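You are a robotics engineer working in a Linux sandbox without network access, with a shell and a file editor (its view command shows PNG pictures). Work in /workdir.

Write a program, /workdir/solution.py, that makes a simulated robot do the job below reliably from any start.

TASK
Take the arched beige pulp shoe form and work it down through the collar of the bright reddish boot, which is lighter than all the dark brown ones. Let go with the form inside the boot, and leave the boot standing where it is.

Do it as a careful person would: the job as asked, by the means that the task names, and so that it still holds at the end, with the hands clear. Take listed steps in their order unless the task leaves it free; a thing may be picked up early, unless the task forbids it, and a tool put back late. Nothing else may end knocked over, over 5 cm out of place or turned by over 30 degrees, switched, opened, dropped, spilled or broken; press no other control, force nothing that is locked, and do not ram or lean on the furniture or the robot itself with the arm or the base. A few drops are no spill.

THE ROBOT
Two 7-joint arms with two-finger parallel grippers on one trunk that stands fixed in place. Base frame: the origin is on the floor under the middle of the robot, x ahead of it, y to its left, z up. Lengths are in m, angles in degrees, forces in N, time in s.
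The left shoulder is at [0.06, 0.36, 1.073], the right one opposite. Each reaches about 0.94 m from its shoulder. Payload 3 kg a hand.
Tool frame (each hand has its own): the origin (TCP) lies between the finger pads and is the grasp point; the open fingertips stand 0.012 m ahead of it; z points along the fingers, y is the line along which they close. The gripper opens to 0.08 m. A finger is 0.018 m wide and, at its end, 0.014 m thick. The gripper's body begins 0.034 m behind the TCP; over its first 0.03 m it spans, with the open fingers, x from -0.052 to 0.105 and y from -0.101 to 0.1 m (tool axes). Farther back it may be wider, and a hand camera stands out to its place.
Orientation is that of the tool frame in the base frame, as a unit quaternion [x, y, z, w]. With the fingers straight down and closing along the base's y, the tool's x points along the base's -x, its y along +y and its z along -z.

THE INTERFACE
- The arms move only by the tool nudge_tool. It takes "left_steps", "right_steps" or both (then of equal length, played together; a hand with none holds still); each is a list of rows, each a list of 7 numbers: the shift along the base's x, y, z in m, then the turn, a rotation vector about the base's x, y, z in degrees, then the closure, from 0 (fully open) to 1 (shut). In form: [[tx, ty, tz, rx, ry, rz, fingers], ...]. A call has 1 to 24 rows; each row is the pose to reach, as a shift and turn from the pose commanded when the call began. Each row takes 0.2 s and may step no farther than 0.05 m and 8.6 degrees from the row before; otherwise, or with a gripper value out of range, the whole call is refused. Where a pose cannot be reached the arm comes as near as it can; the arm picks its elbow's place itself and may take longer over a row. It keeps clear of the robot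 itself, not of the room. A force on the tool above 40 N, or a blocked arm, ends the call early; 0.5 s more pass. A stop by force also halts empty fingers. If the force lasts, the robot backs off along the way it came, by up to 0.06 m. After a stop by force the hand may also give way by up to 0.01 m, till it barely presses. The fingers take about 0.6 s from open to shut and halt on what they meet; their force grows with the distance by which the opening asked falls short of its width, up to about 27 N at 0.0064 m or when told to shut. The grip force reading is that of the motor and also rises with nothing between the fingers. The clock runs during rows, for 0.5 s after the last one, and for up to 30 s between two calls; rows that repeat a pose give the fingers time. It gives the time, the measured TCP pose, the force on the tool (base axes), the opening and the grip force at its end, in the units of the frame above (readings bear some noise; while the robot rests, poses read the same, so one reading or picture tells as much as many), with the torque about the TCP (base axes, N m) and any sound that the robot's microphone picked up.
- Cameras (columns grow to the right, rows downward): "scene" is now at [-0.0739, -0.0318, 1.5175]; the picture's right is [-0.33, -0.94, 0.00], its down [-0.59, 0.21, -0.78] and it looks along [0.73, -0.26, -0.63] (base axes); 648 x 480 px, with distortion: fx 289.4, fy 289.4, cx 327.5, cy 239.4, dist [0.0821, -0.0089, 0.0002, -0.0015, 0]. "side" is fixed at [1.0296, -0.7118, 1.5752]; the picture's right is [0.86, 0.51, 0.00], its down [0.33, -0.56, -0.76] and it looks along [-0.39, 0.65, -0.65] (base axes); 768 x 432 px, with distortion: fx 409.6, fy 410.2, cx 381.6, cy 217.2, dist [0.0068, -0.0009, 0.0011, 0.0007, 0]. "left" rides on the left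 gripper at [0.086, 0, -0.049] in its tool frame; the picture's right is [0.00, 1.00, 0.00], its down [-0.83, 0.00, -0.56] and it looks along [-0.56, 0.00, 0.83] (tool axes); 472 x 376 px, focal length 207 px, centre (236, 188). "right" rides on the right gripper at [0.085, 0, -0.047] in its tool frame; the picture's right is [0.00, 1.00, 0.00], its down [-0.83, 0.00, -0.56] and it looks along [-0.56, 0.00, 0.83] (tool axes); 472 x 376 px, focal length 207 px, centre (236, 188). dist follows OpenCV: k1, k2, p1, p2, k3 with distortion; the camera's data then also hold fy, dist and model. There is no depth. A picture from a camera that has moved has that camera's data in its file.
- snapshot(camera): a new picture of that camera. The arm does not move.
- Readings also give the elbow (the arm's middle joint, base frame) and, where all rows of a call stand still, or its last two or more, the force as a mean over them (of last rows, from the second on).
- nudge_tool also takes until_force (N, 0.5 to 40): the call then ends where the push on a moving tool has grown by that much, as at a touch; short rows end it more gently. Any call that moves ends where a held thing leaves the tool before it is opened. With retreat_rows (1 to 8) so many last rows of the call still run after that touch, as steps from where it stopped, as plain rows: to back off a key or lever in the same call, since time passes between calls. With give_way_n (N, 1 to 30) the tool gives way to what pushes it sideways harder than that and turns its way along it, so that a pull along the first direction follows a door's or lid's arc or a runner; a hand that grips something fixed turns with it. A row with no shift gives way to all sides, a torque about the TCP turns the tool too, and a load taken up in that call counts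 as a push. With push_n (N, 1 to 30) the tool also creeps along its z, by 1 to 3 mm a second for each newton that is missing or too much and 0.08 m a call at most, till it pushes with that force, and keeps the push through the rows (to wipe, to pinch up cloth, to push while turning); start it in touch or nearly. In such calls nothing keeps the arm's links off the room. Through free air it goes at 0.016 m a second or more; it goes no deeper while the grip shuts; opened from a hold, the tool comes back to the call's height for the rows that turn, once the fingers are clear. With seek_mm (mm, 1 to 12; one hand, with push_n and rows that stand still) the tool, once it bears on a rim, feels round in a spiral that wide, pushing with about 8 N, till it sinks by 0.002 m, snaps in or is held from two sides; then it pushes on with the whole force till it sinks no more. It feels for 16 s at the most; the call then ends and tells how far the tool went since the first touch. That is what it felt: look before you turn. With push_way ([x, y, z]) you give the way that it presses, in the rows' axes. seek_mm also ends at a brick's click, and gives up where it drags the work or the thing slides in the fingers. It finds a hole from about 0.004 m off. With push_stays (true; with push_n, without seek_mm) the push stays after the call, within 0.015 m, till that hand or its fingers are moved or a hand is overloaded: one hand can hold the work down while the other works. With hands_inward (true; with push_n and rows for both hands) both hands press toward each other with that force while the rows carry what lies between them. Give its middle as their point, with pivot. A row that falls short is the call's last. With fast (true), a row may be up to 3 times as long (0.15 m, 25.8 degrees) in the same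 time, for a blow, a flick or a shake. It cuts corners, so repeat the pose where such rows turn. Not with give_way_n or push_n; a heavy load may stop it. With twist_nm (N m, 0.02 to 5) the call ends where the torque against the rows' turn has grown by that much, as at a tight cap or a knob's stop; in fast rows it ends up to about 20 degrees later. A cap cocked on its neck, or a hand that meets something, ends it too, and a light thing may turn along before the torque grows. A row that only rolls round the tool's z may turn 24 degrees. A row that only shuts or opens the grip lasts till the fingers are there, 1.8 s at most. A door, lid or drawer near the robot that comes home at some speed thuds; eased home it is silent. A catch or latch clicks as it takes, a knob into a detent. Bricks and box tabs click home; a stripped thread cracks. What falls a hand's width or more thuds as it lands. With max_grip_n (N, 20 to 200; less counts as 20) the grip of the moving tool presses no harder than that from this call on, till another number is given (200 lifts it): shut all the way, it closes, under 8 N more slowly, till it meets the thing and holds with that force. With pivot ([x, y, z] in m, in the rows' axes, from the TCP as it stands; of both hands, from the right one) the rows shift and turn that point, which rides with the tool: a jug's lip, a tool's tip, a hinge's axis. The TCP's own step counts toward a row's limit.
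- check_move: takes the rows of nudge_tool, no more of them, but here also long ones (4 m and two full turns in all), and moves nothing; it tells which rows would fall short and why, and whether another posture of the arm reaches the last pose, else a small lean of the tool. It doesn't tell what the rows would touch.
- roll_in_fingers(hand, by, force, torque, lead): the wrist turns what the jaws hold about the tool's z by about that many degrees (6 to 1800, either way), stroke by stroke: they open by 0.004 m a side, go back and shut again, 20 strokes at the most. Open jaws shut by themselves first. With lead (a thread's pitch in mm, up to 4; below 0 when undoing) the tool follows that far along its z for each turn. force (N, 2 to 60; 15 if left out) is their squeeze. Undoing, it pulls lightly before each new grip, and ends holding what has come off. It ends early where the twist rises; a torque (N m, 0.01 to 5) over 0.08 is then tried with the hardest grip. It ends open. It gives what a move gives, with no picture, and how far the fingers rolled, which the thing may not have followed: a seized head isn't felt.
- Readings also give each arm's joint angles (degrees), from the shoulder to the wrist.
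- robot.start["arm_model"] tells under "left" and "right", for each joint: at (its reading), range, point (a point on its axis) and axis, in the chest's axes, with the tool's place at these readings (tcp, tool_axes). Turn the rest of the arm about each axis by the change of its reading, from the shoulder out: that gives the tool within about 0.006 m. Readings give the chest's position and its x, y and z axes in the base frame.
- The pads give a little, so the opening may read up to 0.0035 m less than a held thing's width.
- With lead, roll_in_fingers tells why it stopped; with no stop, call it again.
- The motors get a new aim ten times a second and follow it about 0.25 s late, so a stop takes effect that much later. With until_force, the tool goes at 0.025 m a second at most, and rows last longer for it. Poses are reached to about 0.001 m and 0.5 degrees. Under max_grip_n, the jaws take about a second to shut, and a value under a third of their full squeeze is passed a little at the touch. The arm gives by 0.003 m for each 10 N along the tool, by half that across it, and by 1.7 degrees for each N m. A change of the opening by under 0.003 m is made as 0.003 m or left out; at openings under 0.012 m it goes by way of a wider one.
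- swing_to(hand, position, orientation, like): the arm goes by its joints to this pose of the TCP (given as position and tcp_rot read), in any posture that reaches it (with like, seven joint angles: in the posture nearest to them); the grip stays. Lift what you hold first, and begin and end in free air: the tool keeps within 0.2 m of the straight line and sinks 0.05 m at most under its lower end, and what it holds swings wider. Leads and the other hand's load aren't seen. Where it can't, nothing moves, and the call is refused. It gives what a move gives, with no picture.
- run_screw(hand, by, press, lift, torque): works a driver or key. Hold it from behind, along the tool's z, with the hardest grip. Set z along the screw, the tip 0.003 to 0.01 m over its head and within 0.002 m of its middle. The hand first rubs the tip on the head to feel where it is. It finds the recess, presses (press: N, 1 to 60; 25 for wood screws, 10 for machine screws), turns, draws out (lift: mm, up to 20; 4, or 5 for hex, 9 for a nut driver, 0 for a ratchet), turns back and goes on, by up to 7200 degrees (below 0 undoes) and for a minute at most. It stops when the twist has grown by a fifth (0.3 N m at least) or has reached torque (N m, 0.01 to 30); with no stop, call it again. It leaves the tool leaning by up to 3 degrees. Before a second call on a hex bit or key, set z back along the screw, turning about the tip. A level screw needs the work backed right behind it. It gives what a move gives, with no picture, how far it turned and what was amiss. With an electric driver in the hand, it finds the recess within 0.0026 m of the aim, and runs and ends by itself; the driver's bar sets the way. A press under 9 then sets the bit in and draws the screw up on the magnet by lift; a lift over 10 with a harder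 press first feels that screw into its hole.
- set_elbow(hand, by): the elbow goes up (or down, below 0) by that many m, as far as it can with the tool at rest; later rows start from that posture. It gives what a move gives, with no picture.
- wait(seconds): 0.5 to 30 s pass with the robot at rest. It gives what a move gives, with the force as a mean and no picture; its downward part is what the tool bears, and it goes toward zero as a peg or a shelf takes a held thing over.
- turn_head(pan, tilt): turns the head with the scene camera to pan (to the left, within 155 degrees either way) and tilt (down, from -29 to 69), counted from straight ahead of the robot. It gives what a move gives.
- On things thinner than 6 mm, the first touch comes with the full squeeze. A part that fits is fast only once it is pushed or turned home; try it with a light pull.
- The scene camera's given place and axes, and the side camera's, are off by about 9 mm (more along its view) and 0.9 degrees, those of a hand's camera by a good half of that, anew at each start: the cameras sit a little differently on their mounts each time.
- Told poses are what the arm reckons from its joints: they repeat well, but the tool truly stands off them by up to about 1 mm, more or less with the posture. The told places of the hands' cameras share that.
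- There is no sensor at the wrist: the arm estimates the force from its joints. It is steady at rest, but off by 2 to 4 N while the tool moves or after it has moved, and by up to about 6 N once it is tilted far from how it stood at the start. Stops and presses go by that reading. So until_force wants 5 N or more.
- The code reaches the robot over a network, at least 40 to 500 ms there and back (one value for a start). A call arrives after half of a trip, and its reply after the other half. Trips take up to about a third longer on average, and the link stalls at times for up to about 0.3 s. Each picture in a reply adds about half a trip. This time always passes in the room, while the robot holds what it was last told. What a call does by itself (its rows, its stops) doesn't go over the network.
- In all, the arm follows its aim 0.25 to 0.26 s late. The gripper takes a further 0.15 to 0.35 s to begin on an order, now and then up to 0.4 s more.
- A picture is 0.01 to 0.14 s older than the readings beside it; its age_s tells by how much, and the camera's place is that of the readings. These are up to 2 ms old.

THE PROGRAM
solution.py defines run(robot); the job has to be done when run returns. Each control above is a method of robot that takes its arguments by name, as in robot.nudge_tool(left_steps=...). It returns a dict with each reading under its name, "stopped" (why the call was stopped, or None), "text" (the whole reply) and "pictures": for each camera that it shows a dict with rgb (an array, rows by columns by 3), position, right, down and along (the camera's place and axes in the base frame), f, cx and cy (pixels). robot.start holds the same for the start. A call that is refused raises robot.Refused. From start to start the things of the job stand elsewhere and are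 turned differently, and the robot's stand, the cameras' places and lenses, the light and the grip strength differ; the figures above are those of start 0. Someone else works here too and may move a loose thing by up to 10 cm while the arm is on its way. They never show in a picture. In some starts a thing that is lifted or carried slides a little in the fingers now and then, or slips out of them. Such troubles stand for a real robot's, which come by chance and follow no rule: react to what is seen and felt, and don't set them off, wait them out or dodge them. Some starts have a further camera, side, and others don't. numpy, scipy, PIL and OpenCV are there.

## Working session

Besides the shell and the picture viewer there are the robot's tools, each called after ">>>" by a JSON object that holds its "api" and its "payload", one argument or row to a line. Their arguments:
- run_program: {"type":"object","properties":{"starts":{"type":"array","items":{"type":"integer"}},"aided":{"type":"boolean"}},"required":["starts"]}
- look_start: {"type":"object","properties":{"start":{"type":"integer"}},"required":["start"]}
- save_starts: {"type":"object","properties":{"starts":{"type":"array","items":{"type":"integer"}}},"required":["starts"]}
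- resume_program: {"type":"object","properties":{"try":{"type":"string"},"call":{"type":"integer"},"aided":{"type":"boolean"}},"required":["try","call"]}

Start 0 reads:
clock: 0.0
left_position: [0.5009, 0.133, 1.2488]
left_tcp_rot: [0.0, 1.0, 0.0, 0.0]
left_ft_force: [0.0, 0.0, 0.0]
left_moment: [0.0, 0.0, 0.0]
left_finger_gap: 0.08
left_gripper_force: 0.1
left_joint angles: [19.4, -11.3, 6.9, 105.0, 1.4, 86.2, 26.1]
left_elbow: [0.0739, 0.345, 1.3989]
right_position: [0.5521, -0.2915, 1.1928]
right_tcp_rot: [0.0, 1.0, 0.0, 0.0]
right_ft_force: [0.0, 0.0, 0.0]
right_moment: [0.0, 0.0, 0.0]
right_finger_gap: 0.08
right_gripper_force: 0.1
right_joint angles: [3.5, -11.8, 4.0, 113.8, 0.8, 78.0, 7.2]
right_elbow: [0.075, -0.3529, 1.3989]
chest position: [-0.0, -0.0001, 1.0731]
chest axes: [[1.0, 0.0, 0.0], [0.0, 1.0, 0.0], [0.0, 0.0, 1.0]]
head pan, tilt: [-19.4, 39.1]
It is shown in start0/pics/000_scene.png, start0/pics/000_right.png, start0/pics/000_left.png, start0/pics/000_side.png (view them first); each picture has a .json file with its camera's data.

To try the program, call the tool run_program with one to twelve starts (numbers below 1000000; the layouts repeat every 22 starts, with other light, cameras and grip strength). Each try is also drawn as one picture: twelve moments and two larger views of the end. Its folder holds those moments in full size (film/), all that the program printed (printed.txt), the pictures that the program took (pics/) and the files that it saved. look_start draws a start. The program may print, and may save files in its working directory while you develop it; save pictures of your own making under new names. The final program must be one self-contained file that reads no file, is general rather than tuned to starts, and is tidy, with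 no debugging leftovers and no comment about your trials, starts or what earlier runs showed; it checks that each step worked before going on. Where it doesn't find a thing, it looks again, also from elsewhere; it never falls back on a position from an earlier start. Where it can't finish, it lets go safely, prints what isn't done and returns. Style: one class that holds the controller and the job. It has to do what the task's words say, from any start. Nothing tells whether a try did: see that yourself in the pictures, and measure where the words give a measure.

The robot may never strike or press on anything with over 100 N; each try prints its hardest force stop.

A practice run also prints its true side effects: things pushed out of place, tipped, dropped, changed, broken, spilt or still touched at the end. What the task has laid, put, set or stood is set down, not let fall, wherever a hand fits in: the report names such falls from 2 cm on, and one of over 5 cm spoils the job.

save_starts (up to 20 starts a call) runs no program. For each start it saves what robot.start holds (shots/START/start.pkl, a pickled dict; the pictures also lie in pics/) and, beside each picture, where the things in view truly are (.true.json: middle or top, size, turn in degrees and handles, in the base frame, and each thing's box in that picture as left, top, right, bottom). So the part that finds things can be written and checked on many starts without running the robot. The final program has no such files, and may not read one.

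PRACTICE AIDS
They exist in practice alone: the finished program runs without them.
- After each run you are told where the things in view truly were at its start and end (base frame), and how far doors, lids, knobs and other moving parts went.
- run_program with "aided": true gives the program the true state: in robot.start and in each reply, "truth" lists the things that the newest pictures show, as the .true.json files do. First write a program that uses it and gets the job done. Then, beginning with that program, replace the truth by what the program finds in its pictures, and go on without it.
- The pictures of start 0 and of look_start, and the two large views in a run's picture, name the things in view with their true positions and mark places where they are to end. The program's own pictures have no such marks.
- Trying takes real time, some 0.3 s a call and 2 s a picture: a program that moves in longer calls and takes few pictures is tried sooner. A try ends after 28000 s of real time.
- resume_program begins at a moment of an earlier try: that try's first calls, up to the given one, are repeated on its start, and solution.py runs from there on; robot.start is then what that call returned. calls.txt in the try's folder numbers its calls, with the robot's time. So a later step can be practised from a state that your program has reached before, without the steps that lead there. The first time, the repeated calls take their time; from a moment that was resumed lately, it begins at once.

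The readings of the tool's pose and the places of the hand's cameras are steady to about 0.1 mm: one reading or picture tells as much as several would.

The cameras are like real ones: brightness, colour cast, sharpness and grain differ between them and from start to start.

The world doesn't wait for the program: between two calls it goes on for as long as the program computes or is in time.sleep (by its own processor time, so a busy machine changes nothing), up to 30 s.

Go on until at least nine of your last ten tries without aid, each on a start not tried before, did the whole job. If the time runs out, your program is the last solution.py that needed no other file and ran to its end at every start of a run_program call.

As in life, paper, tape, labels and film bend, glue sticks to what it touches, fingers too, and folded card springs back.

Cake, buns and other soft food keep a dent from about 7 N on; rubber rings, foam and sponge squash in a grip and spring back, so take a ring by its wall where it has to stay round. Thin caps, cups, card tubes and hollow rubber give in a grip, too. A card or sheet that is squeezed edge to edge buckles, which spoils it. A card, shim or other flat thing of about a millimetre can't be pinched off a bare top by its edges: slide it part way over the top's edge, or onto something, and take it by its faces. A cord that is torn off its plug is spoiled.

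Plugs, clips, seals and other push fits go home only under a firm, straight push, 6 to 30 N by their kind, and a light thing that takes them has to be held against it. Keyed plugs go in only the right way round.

```bash
cd /workdir; ls -laR . | head -50; cat start0/pics/*.json | head -300; nproc; python3 -c "import cv2, scipy, numpy; print(cv2.__version__, scipy.__version__, numpy.__version__)"; pip list 2>/dev/null
```

```text
.:
total 16
drwxr-xr-x  4 agent agent 4096 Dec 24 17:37 .
drwxr-xr-x 22 root  root  4096 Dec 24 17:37 ..
drwxr-xr-x  2 agent agent 4096 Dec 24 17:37 pics
drwxr-xr-x  3 agent agent 4096 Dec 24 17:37 start0

./pics:
total 8
drwxr-xr-x 2 agent agent 4096 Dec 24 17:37 .
drwxr-xr-x 4 agent agent 4096 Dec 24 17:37 ..

./start0:
total 12
drwxr-xr-x 3 agent agent 4096 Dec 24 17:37 .
drwxr-xr-x 4 agent agent 4096 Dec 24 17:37 ..
drwxr-xr-x 2 agent agent 4096 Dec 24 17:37 pics

./start0/pics:
total 1356
drwxr-xr-x 2 agent agent   4096 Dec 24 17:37 .
drwxr-xr-x 3 agent agent   4096 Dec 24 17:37 ..
-rw-r--r-- 1 agent agent    191 Jan  1  1970 000_left.json
-rw-r--r-- 1 agent agent 259515 Jan  1  1970 000_left.png
-rw-r--r-- 1 agent agent    196 Jan  1  1970 000_right.json
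-rw-r--r-- 1 agent agent 215277 Jan  1  1970 000_right.png
-rw-r--r-- 1 agent agent    279 Jan  1  1970 000_scene.json
-rw-r--r-- 1 agent agent 468293 Jan  1  1970 000_scene.png
-rw-r--r-- 1 agent agent    276 Jan  1  1970 000_side.json
-rw-r--r-- 1 agent agent 409981 Jan  1  1970 000_side.png
{"position": [0.4168, 0.1324, 1.2978], "right": [-0.0, 1.0, 0.0009], "down": [0.827, -0.0004, 0.5622], "along": [0.5622, 0.0008, -0.827], "f": 206.7, "cx": 236.0, "cy": 188.0, "age_s": 0.036}{"position": [0.4672, -0.2917, 1.2396], "right": [-0.0009, 1.0, 0.0011], "down": [0.8271, 0.0001, 0.5622], "along": [0.5622, 0.0014, -0.8271], "f": 206.7, "cx": 236.0, "cy": 188.0, "age_s": 0.028}{"position": [-0.0739, -0.0318, 1.5175], "right": [-0.3327, -0.943, 0.0], "down": [-0.5949, 0.2099, -0.7759], "along": [0.7317, -0.2581, -0.6308], "f": 289.4, "cx": 327.5, "cy": 239.4, "fy": 289.4, "dist": [0.0821, -0.0089, 0.0002, -0.0015, 0], "model": "radial", "age_s": 0.045}{"position": [1.0296, -0.7118, 1.5752], "right": [0.8606, 0.5094, 0.0], "down": [0.3318, -0.5606, -0.7587], "along": [-0.3865, 0.6529, -0.6514], "f": 409.6, "cx": 381.6, "cy": 217.2, "fy": 410.2, "dist": [0.0068, -0.0009, 0.0011, 0.0007, 0], "model": "radial", "age_s": 0.044}2
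4.12.0 1.16.1 2.3.5
```

View /workdir/start0/pics/000_scene.png

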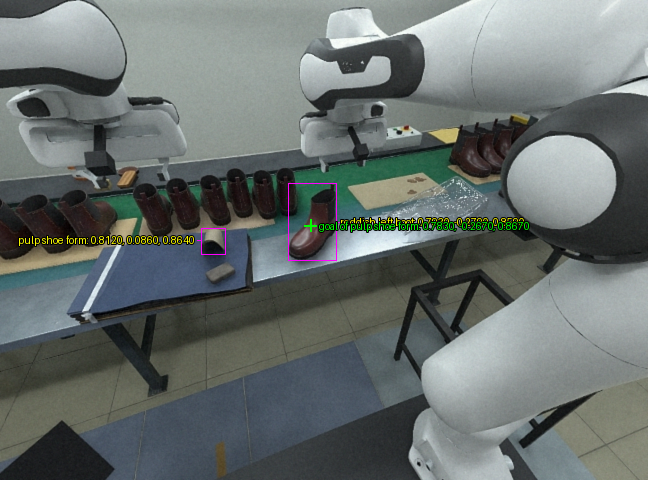

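View /workdir/start0/pics/000_right.png

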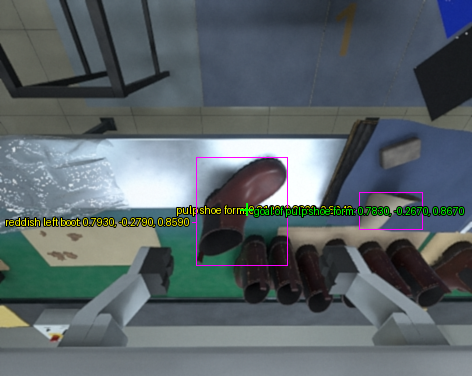

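View /workdir/start0/pics/000_left.png

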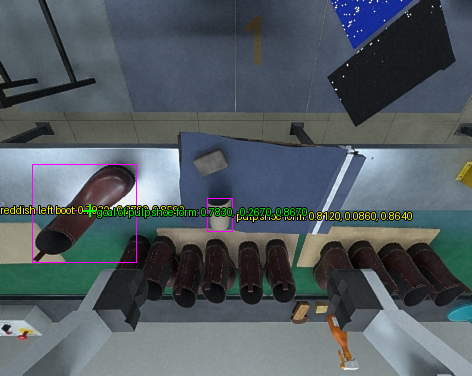

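View /workdir/start0/pics/000_side.png

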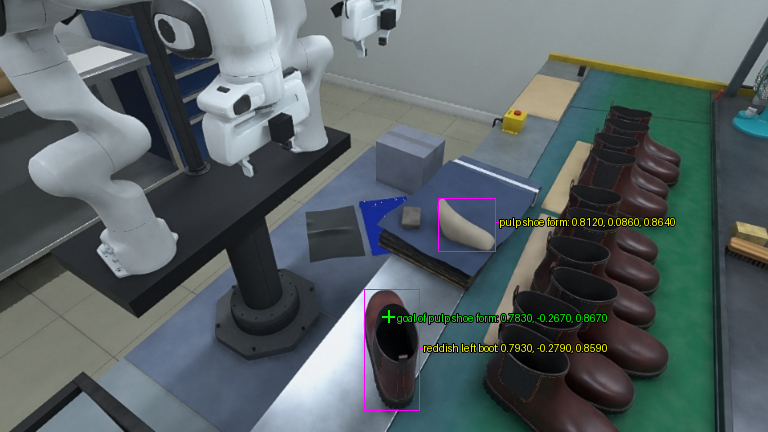

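>>> {"api": "save_starts", "payload": {
  "starts": [0,1,2,3,4,5,6,7,8,9,10,11,12,13,14,15,16,17,18,19]
}}

```text
shots/0: start.pkl, pics/000_scene.true.json, pics/000_right.true.json, pics/000_left.true.json, pics/000_side.true.json
shots/1: start.pkl, pics/000_scene.true.json, pics/000_right.true.json, pics/000_left.true.json, pics/000_side.true.json
shots/2: start.pkl, pics/000_scene.true.json, pics/000_right.true.json, pics/000_left.true.json, pics/000_side.true.json
shots/3: start.pkl, pics/000_scene.true.json, pics/000_right.true.json, pics/000_left.true.json, pics/000_side.true.json
shots/4: start.pkl, pics/000_scene.true.json, pics/000_right.true.json, pics/000_left.true.json, pics/000_side.true.json
shots/5: start.pkl, pics/000_scene.true.json, pics/000_right.true.json, pics/000_left.true.json, pics/000_side.true.json
shots/6: start.pkl, pics/000_scene.true.json, pics/000_right.true.json, pics/000_left.true.json, pics/000_side.true.json
shots/7: start.pkl, pics/000_scene.true.json, pics/000_right.true.json, pics/000_left.true.json, pics/000_side.true.json
shots/8: start.pkl, pics/000_scene.true.json, pics/000_right.true.json, pics/000_left.true.json, pics/000_side.true.json
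shots/9: start.pkl, pics/000_scene.true.json, pics/000_right.true.json, pics/000_left.true.json, pics/000_side.true.json
shots/10: start.pkl, pics/000_scene.true.json, pics/000_right.true.json, pics/000_left.true.json, pics/000_side.true.json
shots/11: start.pkl, pics/000_scene.true.json, pics/000_right.true.json, pics/000_left.true.json, pics/000_side.true.json
shots/12: start.pkl, pics/000_scene.true.json, pics/000_right.true.json, pics/000_left.true.json, pics/000_side.true.json
shots/13: start.pkl, pics/000_scene.true.json, pics/000_right.true.json, pics/000_left.true.json, pics/000_side.true.json
shots/14: start.pkl, pics/000_scene.true.json, pics/000_right.true.json, pics/000_left.true.json, pics/000_side.true.json
shots/15: start.pkl, pics/000_scene.true.json, pics/000_right.true.json, pics/000_left.true.json, pics/000_side.true.json
shots/16: start.pkl, pics/000_scene.true.json, pics/000_right.true.json, pics/000_left.true.json, pics/000_side.true.json
shots/17: start.pkl, pics/000_scene.true.json, pics/000_right.true.json, pics/000_left.true.json, pics/000_side.true.json
shots/18: start.pkl, pics/000_scene.true.json, pics/000_right.true.json, pics/000_left.true.json, pics/000_side.true.json
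shots/19: start.pkl, pics/000_scene.true.json, pics/000_right.true.json, pics/000_left.true.json, pics/000_side.true.json
```

>>> {"api": "save_starts", "payload": {
  "starts": [20,21]
}}

```text
shots/20: start.pkl, pics/000_scene.true.json, pics/000_right.true.json, pics/000_left.true.json, pics/000_side.true.json
shots/21: start.pkl, pics/000_scene.true.json, pics/000_right.true.json, pics/000_left.true.json, pics/000_side.true.json
```

```bash
cd /workdir; ls shots/0 shots/0/pics; cat shots/0/pics/000_scene.true.json; echo; python3 -c "
import pickle, json
s=pickle.load(open('shots/0/start.pkl','rb'))
for k,v in s.items():
    if k=='pictures':
        for c,p in v.items(): print(c,{a:(b if a!='rgb' else b.shape) for a,b in p.items()})
    else: print(k,v)
for i in range(22):
    s=pickle.load(open(f'shots/{i}/start.pkl','rb'))
    print(i, list(s['pictures']), s['left_position'], s['right_position'], s['head pan, tilt'], s['chest position'])
    for t in json.load(open(f'shots/{i}/pics/000_scene.true.json')): print('   ',t)
"
```

```text
shots/0:
pics
start.pkl

shots/0/pics:
000_left.json
000_left.png
000_left.true.json
000_right.json
000_right.png
000_right.true.json
000_scene.json
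000_scene.png
000_scene.true.json
000_side.json
000_side.png
000_side.true.json
{"time_s": 0.0, "things": [{"name": "pulp shoe form", "centre": [0.812, 0.086, 0.864], "size": [0.155, 0.069, 0.1], "yaw": -2.0, "tilt": 3, "foot_top_z": [0.81, 0.919], "box": [201, 228, 225, 254]}, {"name": "reddish left boot", "centre": [0.793, -0.279, 0.859], "size": [0.269, 0.103, 0.197], "yaw": 129.0, "tilt": 0, "foot_top_z": [0.76, 0.957], "box": [288, 183, 336, 260]}]}
stopped None
text clock: 0.0
left_position: [0.5009, 0.133, 1.2488]
left_tcp_rot: [0.0, 1.0, 0.0, 0.0]
left_ft_force: [0.0, 0.0, 0.0]
left_moment: [0.0, 0.0, 0.0]
left_finger_gap: 0.08
left_gripper_force: 0.1
left_joint angles: [19.4, -11.3, 6.9, 105.0, 1.4, 86.2, 26.1]
left_elbow: [0.0739, 0.345, 1.3989]
right_position: [0.5521, -0.2915, 1.1928]
right_tcp_rot: [0.0, 1.0, 0.0, 0.0]
right_ft_force: [0.0, 0.0, 0.0]
right_moment: [0.0, 0.0, 0.0]
right_finger_gap: 0.08
right_gripper_force: 0.1
right_joint angles: [3.5, -11.8, 4.0, 113.8, 0.8, 78.0, 7.2]
right_elbow: [0.075, -0.3529, 1.3989]
chest position: [-0.0, -0.0001, 1.0731]
chest axes: [[1.0, 0.0, 0.0], [0.0, 1.0, 0.0], [0.0, 0.0, 1.0]]
head pan, tilt: [-19.4, 39.1]
clock 0.0
left_position [0.5009, 0.133, 1.2488]
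left_tcp_rot [0.0, 1.0, 0.0, 0.0]
left_ft_force [0.0, 0.0, 0.0]
left_moment [0.0, 0.0, 0.0]
left_finger_gap 0.08
left_gripper_force 0.1
left_joint angles [19.4, -11.3, 6.9, 105.0, 1.4, 86.2, 26.1]
left_elbow [0.0739, 0.345, 1.3989]
right_position [0.5521, -0.2915, 1.1928]
right_tcp_rot [0.0, 1.0, 0.0, 0.0]
right_ft_force [0.0, 0.0, 0.0]
right_moment [0.0, 0.0, 0.0]
right_finger_gap 0.08
right_gripper_force 0.1
right_joint angles [3.5, -11.8, 4.0, 113.8, 0.8, 78.0, 7.2]
right_elbow [0.075, -0.3529, 1.3989]
chest position [-0.0, -0.0001, 1.0731]
chest axes [[1.0, 0.0, 0.0], [0.0, 1.0, 0.0], [0.0, 0.0, 1.0]]
head pan, tilt [-19.4, 39.1]
scene {'position': array([-0.0739, -0.0318,  1.5175]), 'right': array([-0.3327, -0.943 ,  0.    ]), 'down': array([-0.5949,  0.2099, -0.7759]), 'along': array([ 0.7317, -0.2581, -0.6308]), 'f': 289.4, 'cx': 327.5, 'cy': 239.4, 'fy': 289.4, 'dist': array([ 0.0821, -0.0089,  0.0002, -0.0015,  0.    ]), 'model': 'radial', 'age_s': 0.045, 'rgb': (480, 648, 3)}
right {'position': array([ 0.4672, -0.2917,  1.2396]), 'right': array([-9.0e-04,  1.0e+00,  1.1e-03]), 'down': array([8.271e-01, 1.000e-04, 5.622e-01]), 'along': array([ 0.5622,  0.0014, -0.8271]), 'f': 206.7, 'cx': 236.0, 'cy': 188.0, 'age_s': 0.028, 'rgb': (376, 472, 3)}
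left {'position': array([0.4168, 0.1324, 1.2978]), 'right': array([-0.e+00,  1.e+00,  9.e-04]), 'down': array([ 8.270e-01, -4.000e-04,  5.622e-01]), 'along': array([ 5.622e-01,  8.000e-04, -8.270e-01]), 'f': 206.7, 'cx': 236.0, 'cy': 188.0, 'age_s': 0.036, 'rgb': (376, 472, 3)}
side {'position': array([ 1.0296, -0.7118,  1.5752]), 'right': array([0.8606, 0.5094, 0.    ]), 'down': array([ 0.3318, -0.5606, -0.7587]), 'along': array([-0.3865,  0.6529, -0.6514]), 'f': 409.6, 'cx': 381.6, 'cy': 217.2, 'fy': 410.2, 'dist': array([ 0.0068, -0.0009,  0.0011,  0.0007,  0.    ]), 'model': 'radial', 'age_s': 0.044, 'rgb': (432, 768, 3)}
arm_model {'left': {'at': [19.42, -11.31, 6.94, 105.03, 1.37, 86.23, 26.09], 'range': [[-164.0, 164.0], [-99.0, 99.0], [-164.0, 164.0], [6.0, 174.0], [-164.0, 164.0], [-33.0, 179.0], [-209.0, 119.0]], 'point': [[0.06, 0.36, 0.0], [0.06, 0.36, 0.0], [0.0015, 0.3806, 0.3099], [0.074, 0.3445, 0.3259], [0.422, 0.1716, 0.3828], [0.422, 0.1716, 0.3828], [0.501, 0.1328, 0.2758]], 'axis': [[0.0, 0.0, -1.0], [0.3324, 0.9431, 0.0], [0.185, -0.0652, -0.9806], [0.4417, 0.8968, 0.0237], [-0.8958, 0.4395, 0.0662], [0.4404, 0.8978, -0.0001], [0.0004, -0.0001, 1.0]], 'slides': [False, False, False, False, False, False, False], 'tcp': [0.5009, 0.1329, 0.1758], 'tool_axes': [[-1.0, 0.0007, 0.0004], [0.0007, 1.0, 0.0001], [-0.0004, 0.0001, -1.0]]}, 'right': {'at': [3.52, -11.81, 3.99, 113.82, 0.83, 77.98, 7.23], 'range': [[-164.0, 164.0], [-99.0, 99.0], [-164.0, 164.0], [6.0, 174.0], [-164.0, 164.0], [-33.0, 179.0], [-209.0, 119.0]], 'point': [[0.06, -0.36, 0.0], [0.06, -0.36, 0.0], [-0.0046, -0.364, 0.3093], [0.0755, -0.3533, 0.3262], [0.465, -0.3026, 0.3268], [0.465, -0.3026, 0.3268], [0.5522, -0.2915, 0.2198]], 'axis': [[0.0, 0.0, 1.0], [-0.0614, 0.9981, 0.0], [-0.2043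, -0.0126, 0.9788], [-0.1291, 0.9915, -0.0142], [0.9702, 0.1234, -0.2085], [-0.1262, 0.992, 0.0], [-0.0002, -0.0001, -1.0]], 'slides': [False, False, False, False, False, False, False], 'tcp': [0.5522, -0.2915, 0.1198], 'tool_axes': [[-1.0, -0.0003, 0.0002], [-0.0003, 1.0, -0.0001], [-0.0002, -0.0001, -1.0]]}}
0 ['scene', 'right', 'left', 'side'] [0.5009, 0.133, 1.2488] [0.5521, -0.2915, 1.1928] [-19.4, 39.1] [-0.0, -0.0001, 1.0731]
    time_s
    things
1 ['scene', 'right', 'left', 'side'] [0.5049, 0.2133, 1.2061] [0.5018, -0.1752, 1.2661] [5.8, 51.3] [0.0, 0.0, 1.0733]
    time_s
    things
2 ['scene', 'right', 'left', 'side'] [0.4914, 0.2293, 1.1935] [0.5471, -0.2741, 1.2168] [-1.2, 29.8] [-0.0, -0.0001, 1.073]
    time_s
    things
3 ['scene', 'right', 'left', 'side'] [0.5888, 0.2244, 1.2112] [0.5407, -0.2375, 1.2361] [-6.3, 30.4] [-0.0, -0.0001, 1.0732]
    time_s
    things
4 ['scene', 'right', 'left', 'side'] [0.6107, 0.2713, 1.2151] [0.5703, -0.2318, 1.2214] [-5.7, 32.0] [0.0001, -0.0001, 1.073]
    time_s
    things
5 ['scene', 'right', 'left', 'side'] [0.5499, 0.1679, 1.2614] [0.5334, -0.258, 1.1966] [0.5, 44.2] [-0.0, -0.0001, 1.0731]
    time_s
    things
6 ['scene', 'right', 'left', 'side'] [0.6406, 0.2346, 1.2094] [0.5107, -0.2124, 1.2224] [-11.6, 40.5] [-0.0002, -0.0001, 1.0728]
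    time_s
    things
7 ['scene', 'right', 'left', 'side'] [0.6408, 0.202, 1.2498] [0.4774, -0.2201, 1.1837] [1.4, 32.2] [0.0002, 0.0, 1.0729]
    time_s
    things
8 ['scene', 'right', 'left', 'side'] [0.5581, 0.2722, 1.2254] [0.5723, -0.289, 1.2469] [-6.5, 43.8] [0.0001, 0.0001, 1.0731]
    time_s
    things
9 ['scene', 'right', 'left', 'side'] [0.4747, 0.1014, 1.2409] [0.4866, -0.3018, 1.1852] [-7.8, 45.0] [0.0002, -0.0, 1.0731]
    time_s
    things
10 ['scene', 'right', 'left', 'side'] [0.6322, 0.2648, 1.1994] [0.6135, -0.3079, 1.2472] [-15.9, 30.3] [-0.0001, 0.0001, 1.0732]
    time_s
    things
11 ['scene', 'right', 'left', 'side'] [0.6691, 0.1391, 1.1738] [0.5639, -0.2517, 1.2481] [-8.9, 41.3] [0.0, 0.0002, 1.0731]
    time_s
    things
12 ['scene', 'right', 'left', 'side'] [0.478, 0.0844, 1.254] [0.5829, -0.2928, 1.2132] [-4.1, 41.8] [0.0, 0.0, 1.0731]
    time_s
    things
13 ['scene', 'right', 'left', 'side'] [0.4871, 0.177, 1.184] [0.4782, -0.2134, 1.1746] [8.3, 45.2] [-0.0001, 0.0001, 1.0731]
    time_s
    things
14 ['scene', 'right', 'left', 'side'] [0.6245, 0.1903, 1.2084] [0.4652, -0.2846, 1.1815] [-10.4, 48.5] [0.0001, 0.0, 1.0729]
    time_s
    things
15 ['scene', 'right', 'left', 'side'] [0.531, 0.157, 1.1888] [0.5781, -0.2773, 1.2574] [-12.7, 44.1] [0.0001, -0.0, 1.0731]
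    time_s
    things
16 ['scene', 'right', 'left', 'side'] [0.5284, 0.1432, 1.184] [0.5623, -0.3646, 1.2667] [4.1, 26.2] [0.0, 0.0001, 1.0729]
    time_s
    things
17 ['scene', 'right', 'left', 'side'] [0.6034, 0.2701, 1.222] [0.5761, -0.1658, 1.2773] [-8.7, 46.0] [0.0001, -0.0001, 1.073]
    time_s
    things
18 ['scene', 'right', 'left', 'side'] [0.5334, 0.2211, 1.2605] [0.5508, -0.3166, 1.2661] [-8.9, 40.0] [-0.0, -0.0002, 1.073]
    time_s
    things
19 ['scene', 'right', 'left', 'side'] [0.6387, 0.26, 1.1817] [0.5829, -0.3109, 1.2286] [5.6, 33.5] [0.0001, 0.0, 1.0731]
    time_s
    things
20 ['scene', 'right', 'left', 'side'] [0.6427, 0.2419, 1.2542] [0.5197, -0.2123, 1.2168] [-6.1, 46.1] [0.0, 0.0001, 1.073]
    time_s
    things
21 ['scene', 'right', 'left', 'side'] [0.5095, 0.2003, 1.1682] [0.5187, -0.229, 1.2287] [-12.1, 49.8] [-0.0001, -0.0001, 1.073]
    time_s
    things
```

```bash
cd /workdir; python3 -c "
import pickle, json
for i in range(22):
    seen={}
    for c in ['scene','left','right','side']:
        for t in json.load(open(f'shots/{i}/pics/000_{c}.true.json'))['things']:
            seen.setdefault(t['name'],[t,[]])[1].append(c)
    for n,(t,cs) in seen.items(): print(i,n,t['centre'],t['size'],t['yaw'],t['tilt'],t['foot_top_z'],cs)
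import cv2, numpy as np
for c in ['scene','left','right','side']:
  for g in range(2):
    ims=[cv2.imread(f'shots/{i}/pics/000_{c}.png') for i in range(g*12,min(22,g*12+12))]
    ims=[cv2.resize(im,(ims[0].shape[1],ims[0].shape[0])) for im in ims]
    while len(ims)<12: ims.append(ims[0]*0)
    cv2.imwrite(f'pics/m_{c}{g}.png',np.vstack([np.hstack(ims[r*3:r*3+3]) for r in range(4)]))
"
```

```text
0 pulp shoe form [0.812, 0.086, 0.864] [0.155, 0.069, 0.1] -2.0 3 [0.81, 0.919] ['scene', 'left', 'right', 'side']
0 reddish left boot [0.793, -0.279, 0.859] [0.269, 0.103, 0.197] 129.0 0 [0.76, 0.957] ['scene', 'left', 'right', 'side']
1 pulp shoe form [0.762, 0.186, 0.864] [0.155, 0.069, 0.1] -2.0 3 [0.81, 0.919] ['scene', 'left', 'right', 'side']
1 reddish left boot [0.659, -0.206, 0.859] [0.269, 0.103, 0.197] 87.0 0 [0.76, 0.957] ['scene', 'left', 'right', 'side']
1 crepe rubber block [0.609, 0.171, 0.827] [0.078, 0.052, 0.022] -66.0 0 [0.815, 0.838] ['scene', 'left', 'right', 'side']Traceback (most recent call last):
  File "<string>", line 8, in <module>
    for n,(t,cs) in seen.items(): print(i,n,t['centre'],t['size'],t['yaw'],t['tilt'],t['foot_top_z'],cs)
                                                        ~^^^^^^^^
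KeyError: 'size'
```

View /workdir/pics/m_side0.png

```text
The path /workdir/pics/m_side0.png does not exist. Please provide a valid path.
```

View /workdir/pics/m_right0.png

```text
The path /workdir/pics/m_right0.png does not exist. Please provide a valid path.
```

```bash
cd /workdir; python3 -c "
import pickle, json
for i in range(22):
    seen={}
    for c in ['scene','left','right','side']:
        for t in json.load(open(f'shots/{i}/pics/000_{c}.true.json'))['things']:
            seen.setdefault(t['name'],[t,[]])[1].append(c)
    for n,(t,cs) in seen.items(): print(i,{k:v for k,v in t.items() if k!='box'}.values(),len(cs))
import cv2, numpy as np
for c in ['scene','left','right','side']:
  for g in range(2):
    ims=[cv2.imread(f'shots/{i}/pics/000_{c}.png') for i in range(g*12,min(22,g*12+12))]
    ims=[cv2.resize(im,(ims[0].shape[1],ims[0].shape[0])) for im in ims]
    while len(ims)<12: ims.append(ims[0]*0)
    cv2.imwrite(f'pics/m_{c}{g}.png',np.vstack([np.hstack(ims[r*3:r*3+3]) for r in range(4)]))
"
```

```text
0 dict_values(['pulp shoe form', [0.812, 0.086, 0.864], [0.155, 0.069, 0.1], -2.0, 3, [0.81, 0.919]]) 4
0 dict_values(['reddish left boot', [0.793, -0.279, 0.859], [0.269, 0.103, 0.197], 129.0, 0, [0.76, 0.957]]) 4
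1 dict_values(['pulp shoe form', [0.762, 0.186, 0.864], [0.155, 0.069, 0.1], -2.0, 3, [0.81, 0.919]]) 4
1 dict_values(['reddish left boot', [0.659, -0.206, 0.859], [0.269, 0.103, 0.197], 87.0, 0, [0.76, 0.957]]) 4
1 dict_values(['crepe rubber block', [0.609, 0.171, 0.827], [0.078, 0.052, 0.022], -66.0, 0, [0.815, 0.838]]) 4
1 dict_values(['wrapping sheet', [0.71, 0.283, 0.816], [[0.877, 0.469, 0.816], [0.578, 0.51, 0.818], [0.536, 0.105, 0.817], [0.834, 0.064, 0.818]], 0.82, [[0.578, 0.51, 0.818], [0.536, 0.105, 0.817], [0.834, 0.064, 0.818], [0.877, 0.469, 0.816]], 1.0]) 4
2 dict_values(['pulp shoe form', [0.862, 0.136, 0.864], [0.155, 0.069, 0.1], -2.0, 3, [0.81, 0.919]]) 4
2 dict_values(['reddish left boot', [0.797, -0.131, 0.859], [0.269, 0.103, 0.197], 16.0, 0, [0.76, 0.957]]) 4
2 dict_values(['crepe rubber block', [0.709, 0.122, 0.827], [0.078, 0.052, 0.022], -66.0, 0, [0.815, 0.838]]) 4
3 dict_values(['pulp shoe form', [0.812, 0.136, 0.864], [0.155, 0.069, 0.1], -2.0, 3, [0.81, 0.919]]) 4
3 dict_values(['reddish left boot', [0.802, -0.246, 0.859], [0.269, 0.103, 0.197], -124.0, 0, [0.76, 0.957]]) 4
3 dict_values(['crepe rubber block', [0.659, 0.121, 0.827], [0.078, 0.052, 0.022], -66.0, 0, [0.815, 0.838]]) 4
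3 dict_values(['wrapping sheet', [0.76, 0.233, 0.816], [[0.927, 0.419, 0.816], [0.628, 0.46, 0.818], [0.586, 0.055, 0.817], [0.884, 0.014, 0.818]], 0.82, [[0.628, 0.46, 0.818], [0.586, 0.055, 0.817], [0.884, 0.014, 0.818], [0.927, 0.419, 0.816]], 1.0]) 4
4 dict_values(['pulp shoe form', [0.862, 0.186, 0.864], [0.155, 0.069, 0.1], -2.0, 3, [0.81, 0.919]]) 4
4 dict_values(['reddish left boot', [0.836, -0.235, 0.859], [0.269, 0.103, 0.197], 3.0, 0, [0.76, 0.957]]) 4
4 dict_values(['crepe rubber block', [0.709, 0.171, 0.827], [0.078, 0.052, 0.022], -66.0, 0, [0.815, 0.838]]) 4
4 dict_values(['wrapping sheet', [0.81, 0.283, 0.816], [[0.977, 0.469, 0.816], [0.678, 0.51, 0.818], [0.636, 0.105, 0.817], [0.934, 0.064, 0.818]], 0.82, [[0.678, 0.51, 0.818], [0.636, 0.105, 0.817], [0.934, 0.064, 0.818], [0.977, 0.469, 0.816]], 1.0]) 4
5 dict_values(['pulp shoe form', [0.762, 0.136, 0.864], [0.155, 0.069, 0.1], -2.0, 3, [0.81, 0.919]]) 4
5 dict_values(['reddish left boot', [0.668, -0.154, 0.859], [0.269, 0.103, 0.197], 117.0, 0, [0.76, 0.957]]) 4
5 dict_values(['crepe rubber block', [0.609, 0.121, 0.827], [0.078, 0.052, 0.022], -66.0, 0, [0.815, 0.838]]) 4
6 dict_values(['pulp shoe form', [0.812, 0.136, 0.864], [0.155, 0.069, 0.1], -2.0, 3, [0.81, 0.919]]) 4
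6 dict_values(['reddish left boot', [0.795, -0.209, 0.859], [0.269, 0.103, 0.197], -49.0, 0, [0.76, 0.957]]) 4
6 dict_values(['crepe rubber block', [0.659, 0.121, 0.827], [0.078, 0.052, 0.022], -66.0, 0, [0.815, 0.838]]) 4
6 dict_values(['wrapping sheet', [0.76, 0.233, 0.816], [[0.927, 0.419, 0.816], [0.628, 0.46, 0.818], [0.586, 0.055, 0.817], [0.884, 0.014, 0.818]], 0.82, [[0.628, 0.46, 0.818], [0.586, 0.055, 0.817], [0.884, 0.014, 0.818], [0.927, 0.419, 0.816]], 1.0]) 4
6 dict_values(['tied sheet bundle', [0.757, 0.267, 0.787], [0.478, 0.303, 0.055], -96.0, 0, [0.76, 0.815]]) 4
7 dict_values(['pulp shoe form', [0.762, 0.136, 0.864], [0.155, 0.069, 0.1], -2.0, 3, [0.81, 0.919]]) 4
7 dict_values(['reddish left boot', [0.709, -0.262, 0.859], [0.269, 0.103, 0.197], 151.0, 0, [0.76, 0.957]]) 4
7 dict_values(['crepe rubber block', [0.609, 0.121, 0.827], [0.078, 0.052, 0.022], -66.0, 0, [0.815, 0.838]]) 4
7 dict_values(['wrapping sheet', [0.71, 0.233, 0.816], [[0.877, 0.419, 0.816], [0.578, 0.46, 0.818], [0.536, 0.055, 0.817], [0.834, 0.014, 0.818]], 0.82, [[0.578, 0.46, 0.818], [0.536, 0.055, 0.817], [0.834, 0.014, 0.818], [0.877, 0.419, 0.816]], 1.0]) 4
8 dict_values(['pulp shoe form', [0.862, 0.136, 0.864], [0.155, 0.069, 0.1], -2.0, 3, [0.81, 0.919]]) 4
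8 dict_values(['reddish left boot', [0.834, -0.142, 0.859], [0.269, 0.103, 0.197], -33.0, 0, [0.76, 0.957]]) 4
9 dict_values(['pulp shoe form', [0.812, 0.086, 0.864], [0.155, 0.069, 0.1], -2.0, 3, [0.81, 0.919]]) 4
9 dict_values(['reddish left boot', [0.73, -0.289, 0.859], [0.269, 0.103, 0.197], 44.0, 0, [0.76, 0.957]]) 4
10 dict_values(['pulp shoe form', [0.862, 0.136, 0.864], [0.155, 0.069, 0.1], -2.0, 3, [0.81, 0.919]]) 4
10 dict_values(['reddish left boot', [0.786, -0.284, 0.859], [0.269, 0.103, 0.197], 151.0, 0, [0.76, 0.957]]) 4
10 dict_values(['crepe rubber block', [0.709, 0.121, 0.827], [0.078, 0.052, 0.022], -66.0, 0, [0.815, 0.838]]) 4
10 dict_values(['wrapping sheet', [0.81, 0.233, 0.816], [[0.977, 0.419, 0.816], [0.678, 0.46, 0.818], [0.636, 0.055, 0.817], [0.934, 0.014, 0.818]], 0.82, [[0.678, 0.46, 0.818], [0.636, 0.055, 0.817], [0.934, 0.014, 0.818], [0.977, 0.419, 0.816]], 1.0]) 4
11 dict_values(['pulp shoe form', [0.812, 0.086, 0.864], [0.155, 0.069, 0.1], -2.0, 3, [0.81, 0.919]]) 4
11 dict_values(['reddish left boot', [0.737, -0.254, 0.859], [0.269, 0.103, 0.197], 145.0, 0, [0.76, 0.957]]) 4
11 dict_values(['crepe rubber block', [0.659, 0.072, 0.827], [0.078, 0.052, 0.022], -66.0, 0, [0.815, 0.838]]) 4
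11 dict_values(['wrapping sheet', [0.76, 0.184, 0.816], [[0.927, 0.369, 0.816], [0.628, 0.41, 0.818], [0.586, 0.005, 0.817], [0.884, -0.036, 0.818]], 0.82, [[0.628, 0.41, 0.818], [0.586, 0.005, 0.817], [0.884, -0.036, 0.818], [0.927, 0.369, 0.816]], 1.0]) 4
11 dict_values(['tied sheet bundle', [0.757, 0.217, 0.787], [0.478, 0.303, 0.055], -96.0, 0, [0.76, 0.815]]) 4
12 dict_values(['pulp shoe form', [0.762, 0.086, 0.864], [0.155, 0.069, 0.1], -2.0, 3, [0.81, 0.919]]) 4
12 dict_values(['reddish left boot', [0.757, -0.293, 0.859], [0.269, 0.103, 0.197], 114.0, 0, [0.76, 0.957]]) 4
12 dict_values(['crepe rubber block', [0.609, 0.071, 0.827], [0.078, 0.052, 0.022], -66.0, 0, [0.815, 0.838]]) 4
13 dict_values(['pulp shoe form', [0.762, 0.186, 0.864], [0.155, 0.069, 0.1], -2.0, 3, [0.81, 0.919]]) 4
13 dict_values(['reddish left boot', [0.736, -0.249, 0.859], [0.269, 0.103, 0.197], 158.0, 0, [0.76, 0.957]]) 4
13 dict_values(['crepe rubber block', [0.609, 0.171, 0.827], [0.078, 0.052, 0.022], -66.0, 0, [0.815, 0.838]]) 4
13 dict_values(['wrapping sheet', [0.71, 0.283, 0.816], [[0.877, 0.469, 0.816], [0.578, 0.51, 0.818], [0.536, 0.105, 0.817], [0.834, 0.064, 0.818]], 0.82, [[0.578, 0.51, 0.818], [0.536, 0.105, 0.817], [0.834, 0.064, 0.818], [0.877, 0.469, 0.816]], 1.0]) 4
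14 dict_values(['pulp shoe form', [0.812, 0.136, 0.864], [0.155, 0.069, 0.1], -2.0, 3, [0.81, 0.919]]) 4
14 dict_values(['reddish left boot', [0.737, -0.23, 0.859], [0.269, 0.103, 0.197], -173.0, 0, [0.76, 0.957]]) 4
14 dict_values(['crepe rubber block', [0.659, 0.121, 0.827], [0.078, 0.052, 0.022], -66.0, 0, [0.815, 0.838]]) 4
14 dict_values(['wrapping sheet', [0.76, 0.233, 0.816], [[0.927, 0.419, 0.816], [0.628, 0.46, 0.818], [0.586, 0.055, 0.817], [0.884, 0.014, 0.818]], 0.82, [[0.628, 0.46, 0.818], [0.586, 0.055, 0.817], [0.884, 0.014, 0.818], [0.927, 0.419, 0.816]], 1.0]) 4
15 dict_values(['pulp shoe form', [0.812, 0.136, 0.864], [0.155, 0.069, 0.1], -2.0, 3, [0.81, 0.919]]) 4
15 dict_values(['reddish left boot', [0.741, -0.163, 0.859], [0.269, 0.103, 0.197], -60.0, 0, [0.76, 0.957]]) 4
15 dict_values(['crepe rubber block', [0.659, 0.122, 0.827], [0.078, 0.052, 0.022], -66.0, 0, [0.815, 0.838]]) 4
15 dict_values(['wrapping sheet', [0.76, 0.234, 0.816], [[0.927, 0.419, 0.816], [0.628, 0.46, 0.818], [0.586, 0.055, 0.817], [0.884, 0.014, 0.818]], 0.82, [[0.628, 0.46, 0.818], [0.586, 0.055, 0.817], [0.884, 0.014, 0.818], [0.927, 0.419, 0.816]], 1.0]) 4
16 dict_values(['pulp shoe form', [0.862, 0.136, 0.864], [0.155, 0.069, 0.1], -2.0, 3, [0.81, 0.919]]) 4
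16 dict_values(['reddish left boot', [0.804, -0.303, 0.859], [0.269, 0.103, 0.197], -92.0, 0, [0.76, 0.957]]) 4
16 dict_values(['crepe rubber block', [0.709, 0.122, 0.827], [0.078, 0.052, 0.022], -66.0, 0, [0.815, 0.838]]) 4
17 dict_values(['pulp shoe form', [0.812, 0.186, 0.864], [0.155, 0.069, 0.1], -2.0, 3, [0.81, 0.919]]) 4
17 dict_values(['reddish left boot', [0.737, -0.161, 0.859], [0.269, 0.103, 0.197], 19.0, 0, [0.76, 0.957]]) 4
17 dict_values(['crepe rubber block', [0.659, 0.171, 0.827], [0.078, 0.052, 0.022], -66.0, 0, [0.815, 0.838]]) 4
17 dict_values(['wrapping sheet', [0.76, 0.283, 0.816], [[0.927, 0.469, 0.816], [0.628, 0.51, 0.818], [0.586, 0.105, 0.817], [0.884, 0.064, 0.818]], 0.82, [[0.628, 0.51, 0.818], [0.586, 0.105, 0.817], [0.884, 0.064, 0.818], [0.927, 0.469, 0.816]], 1.0]) 4
18 dict_values(['pulp shoe form', [0.812, 0.136, 0.864], [0.155, 0.069, 0.1], -2.0, 3, [0.81, 0.919]]) 4
18 dict_values(['reddish left boot', [0.765, -0.251, 0.859], [0.269, 0.103, 0.197], 64.0, 0, [0.76, 0.957]]) 4
19 dict_values(['pulp shoe form', [0.762, 0.186, 0.864], [0.155, 0.069, 0.1], -2.0, 3, [0.81, 0.919]]) 4
19 dict_values(['reddish left boot', [0.689, -0.234, 0.859], [0.269, 0.103, 0.197], -18.0, 0, [0.76, 0.957]]) 4
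19 dict_values(['crepe rubber block', [0.609, 0.171, 0.827], [0.078, 0.052, 0.022], -66.0, 0, [0.815, 0.838]]) 4
19 dict_values(['wrapping sheet', [0.71, 0.283, 0.816], [[0.877, 0.469, 0.816], [0.578, 0.51, 0.818], [0.536, 0.105, 0.817], [0.834, 0.064, 0.818]], 0.82, [[0.578, 0.51, 0.818], [0.536, 0.105, 0.817], [0.834, 0.064, 0.818], [0.877, 0.469, 0.816]], 1.0]) 4
19 dict_values(['tied sheet bundle', [0.707, 0.317, 0.787], [0.478, 0.303, 0.055], -96.0, 0, [0.76, 0.815]]) 4
20 dict_values(['pulp shoe form', [0.812, 0.136, 0.864], [0.155, 0.069, 0.1], -2.0, 3, [0.81, 0.919]]) 4
20 dict_values(['reddish left boot', [0.695, -0.28, 0.859], [0.269, 0.103, 0.197], 97.0, 0, [0.76, 0.957]]) 4
20 dict_values(['crepe rubber block', [0.659, 0.121, 0.827], [0.078, 0.052, 0.022], -66.0, 0, [0.815, 0.838]]) 4
21 dict_values(['pulp shoe form', [0.762, 0.086, 0.864], [0.155, 0.069, 0.1], -2.0, 3, [0.81, 0.919]]) 4
21 dict_values(['reddish left boot', [0.746, -0.191, 0.859], [0.269, 0.103, 0.197], -131.0, 0, [0.76, 0.957]]) 4
21 dict_values(['crepe rubber block', [0.609, 0.071, 0.827], [0.078, 0.052, 0.022], -66.0, 0, [0.815, 0.838]]) 4
21 dict_values(['wrapping sheet', [0.71, 0.183, 0.816], [[0.877, 0.369, 0.816], [0.578, 0.41, 0.818], [0.536, 0.005, 0.817], [0.834, -0.036, 0.818]], 0.82, [[0.578, 0.41, 0.818], [0.536, 0.005, 0.817], [0.834, -0.036, 0.818], [0.877, 0.369, 0.816]], 1.0]) 4
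21 dict_values(['tied sheet bundle', [0.707, 0.217, 0.787], [0.478, 0.303, 0.055], -96.0, 0, [0.76, 0.815]]) 4
```

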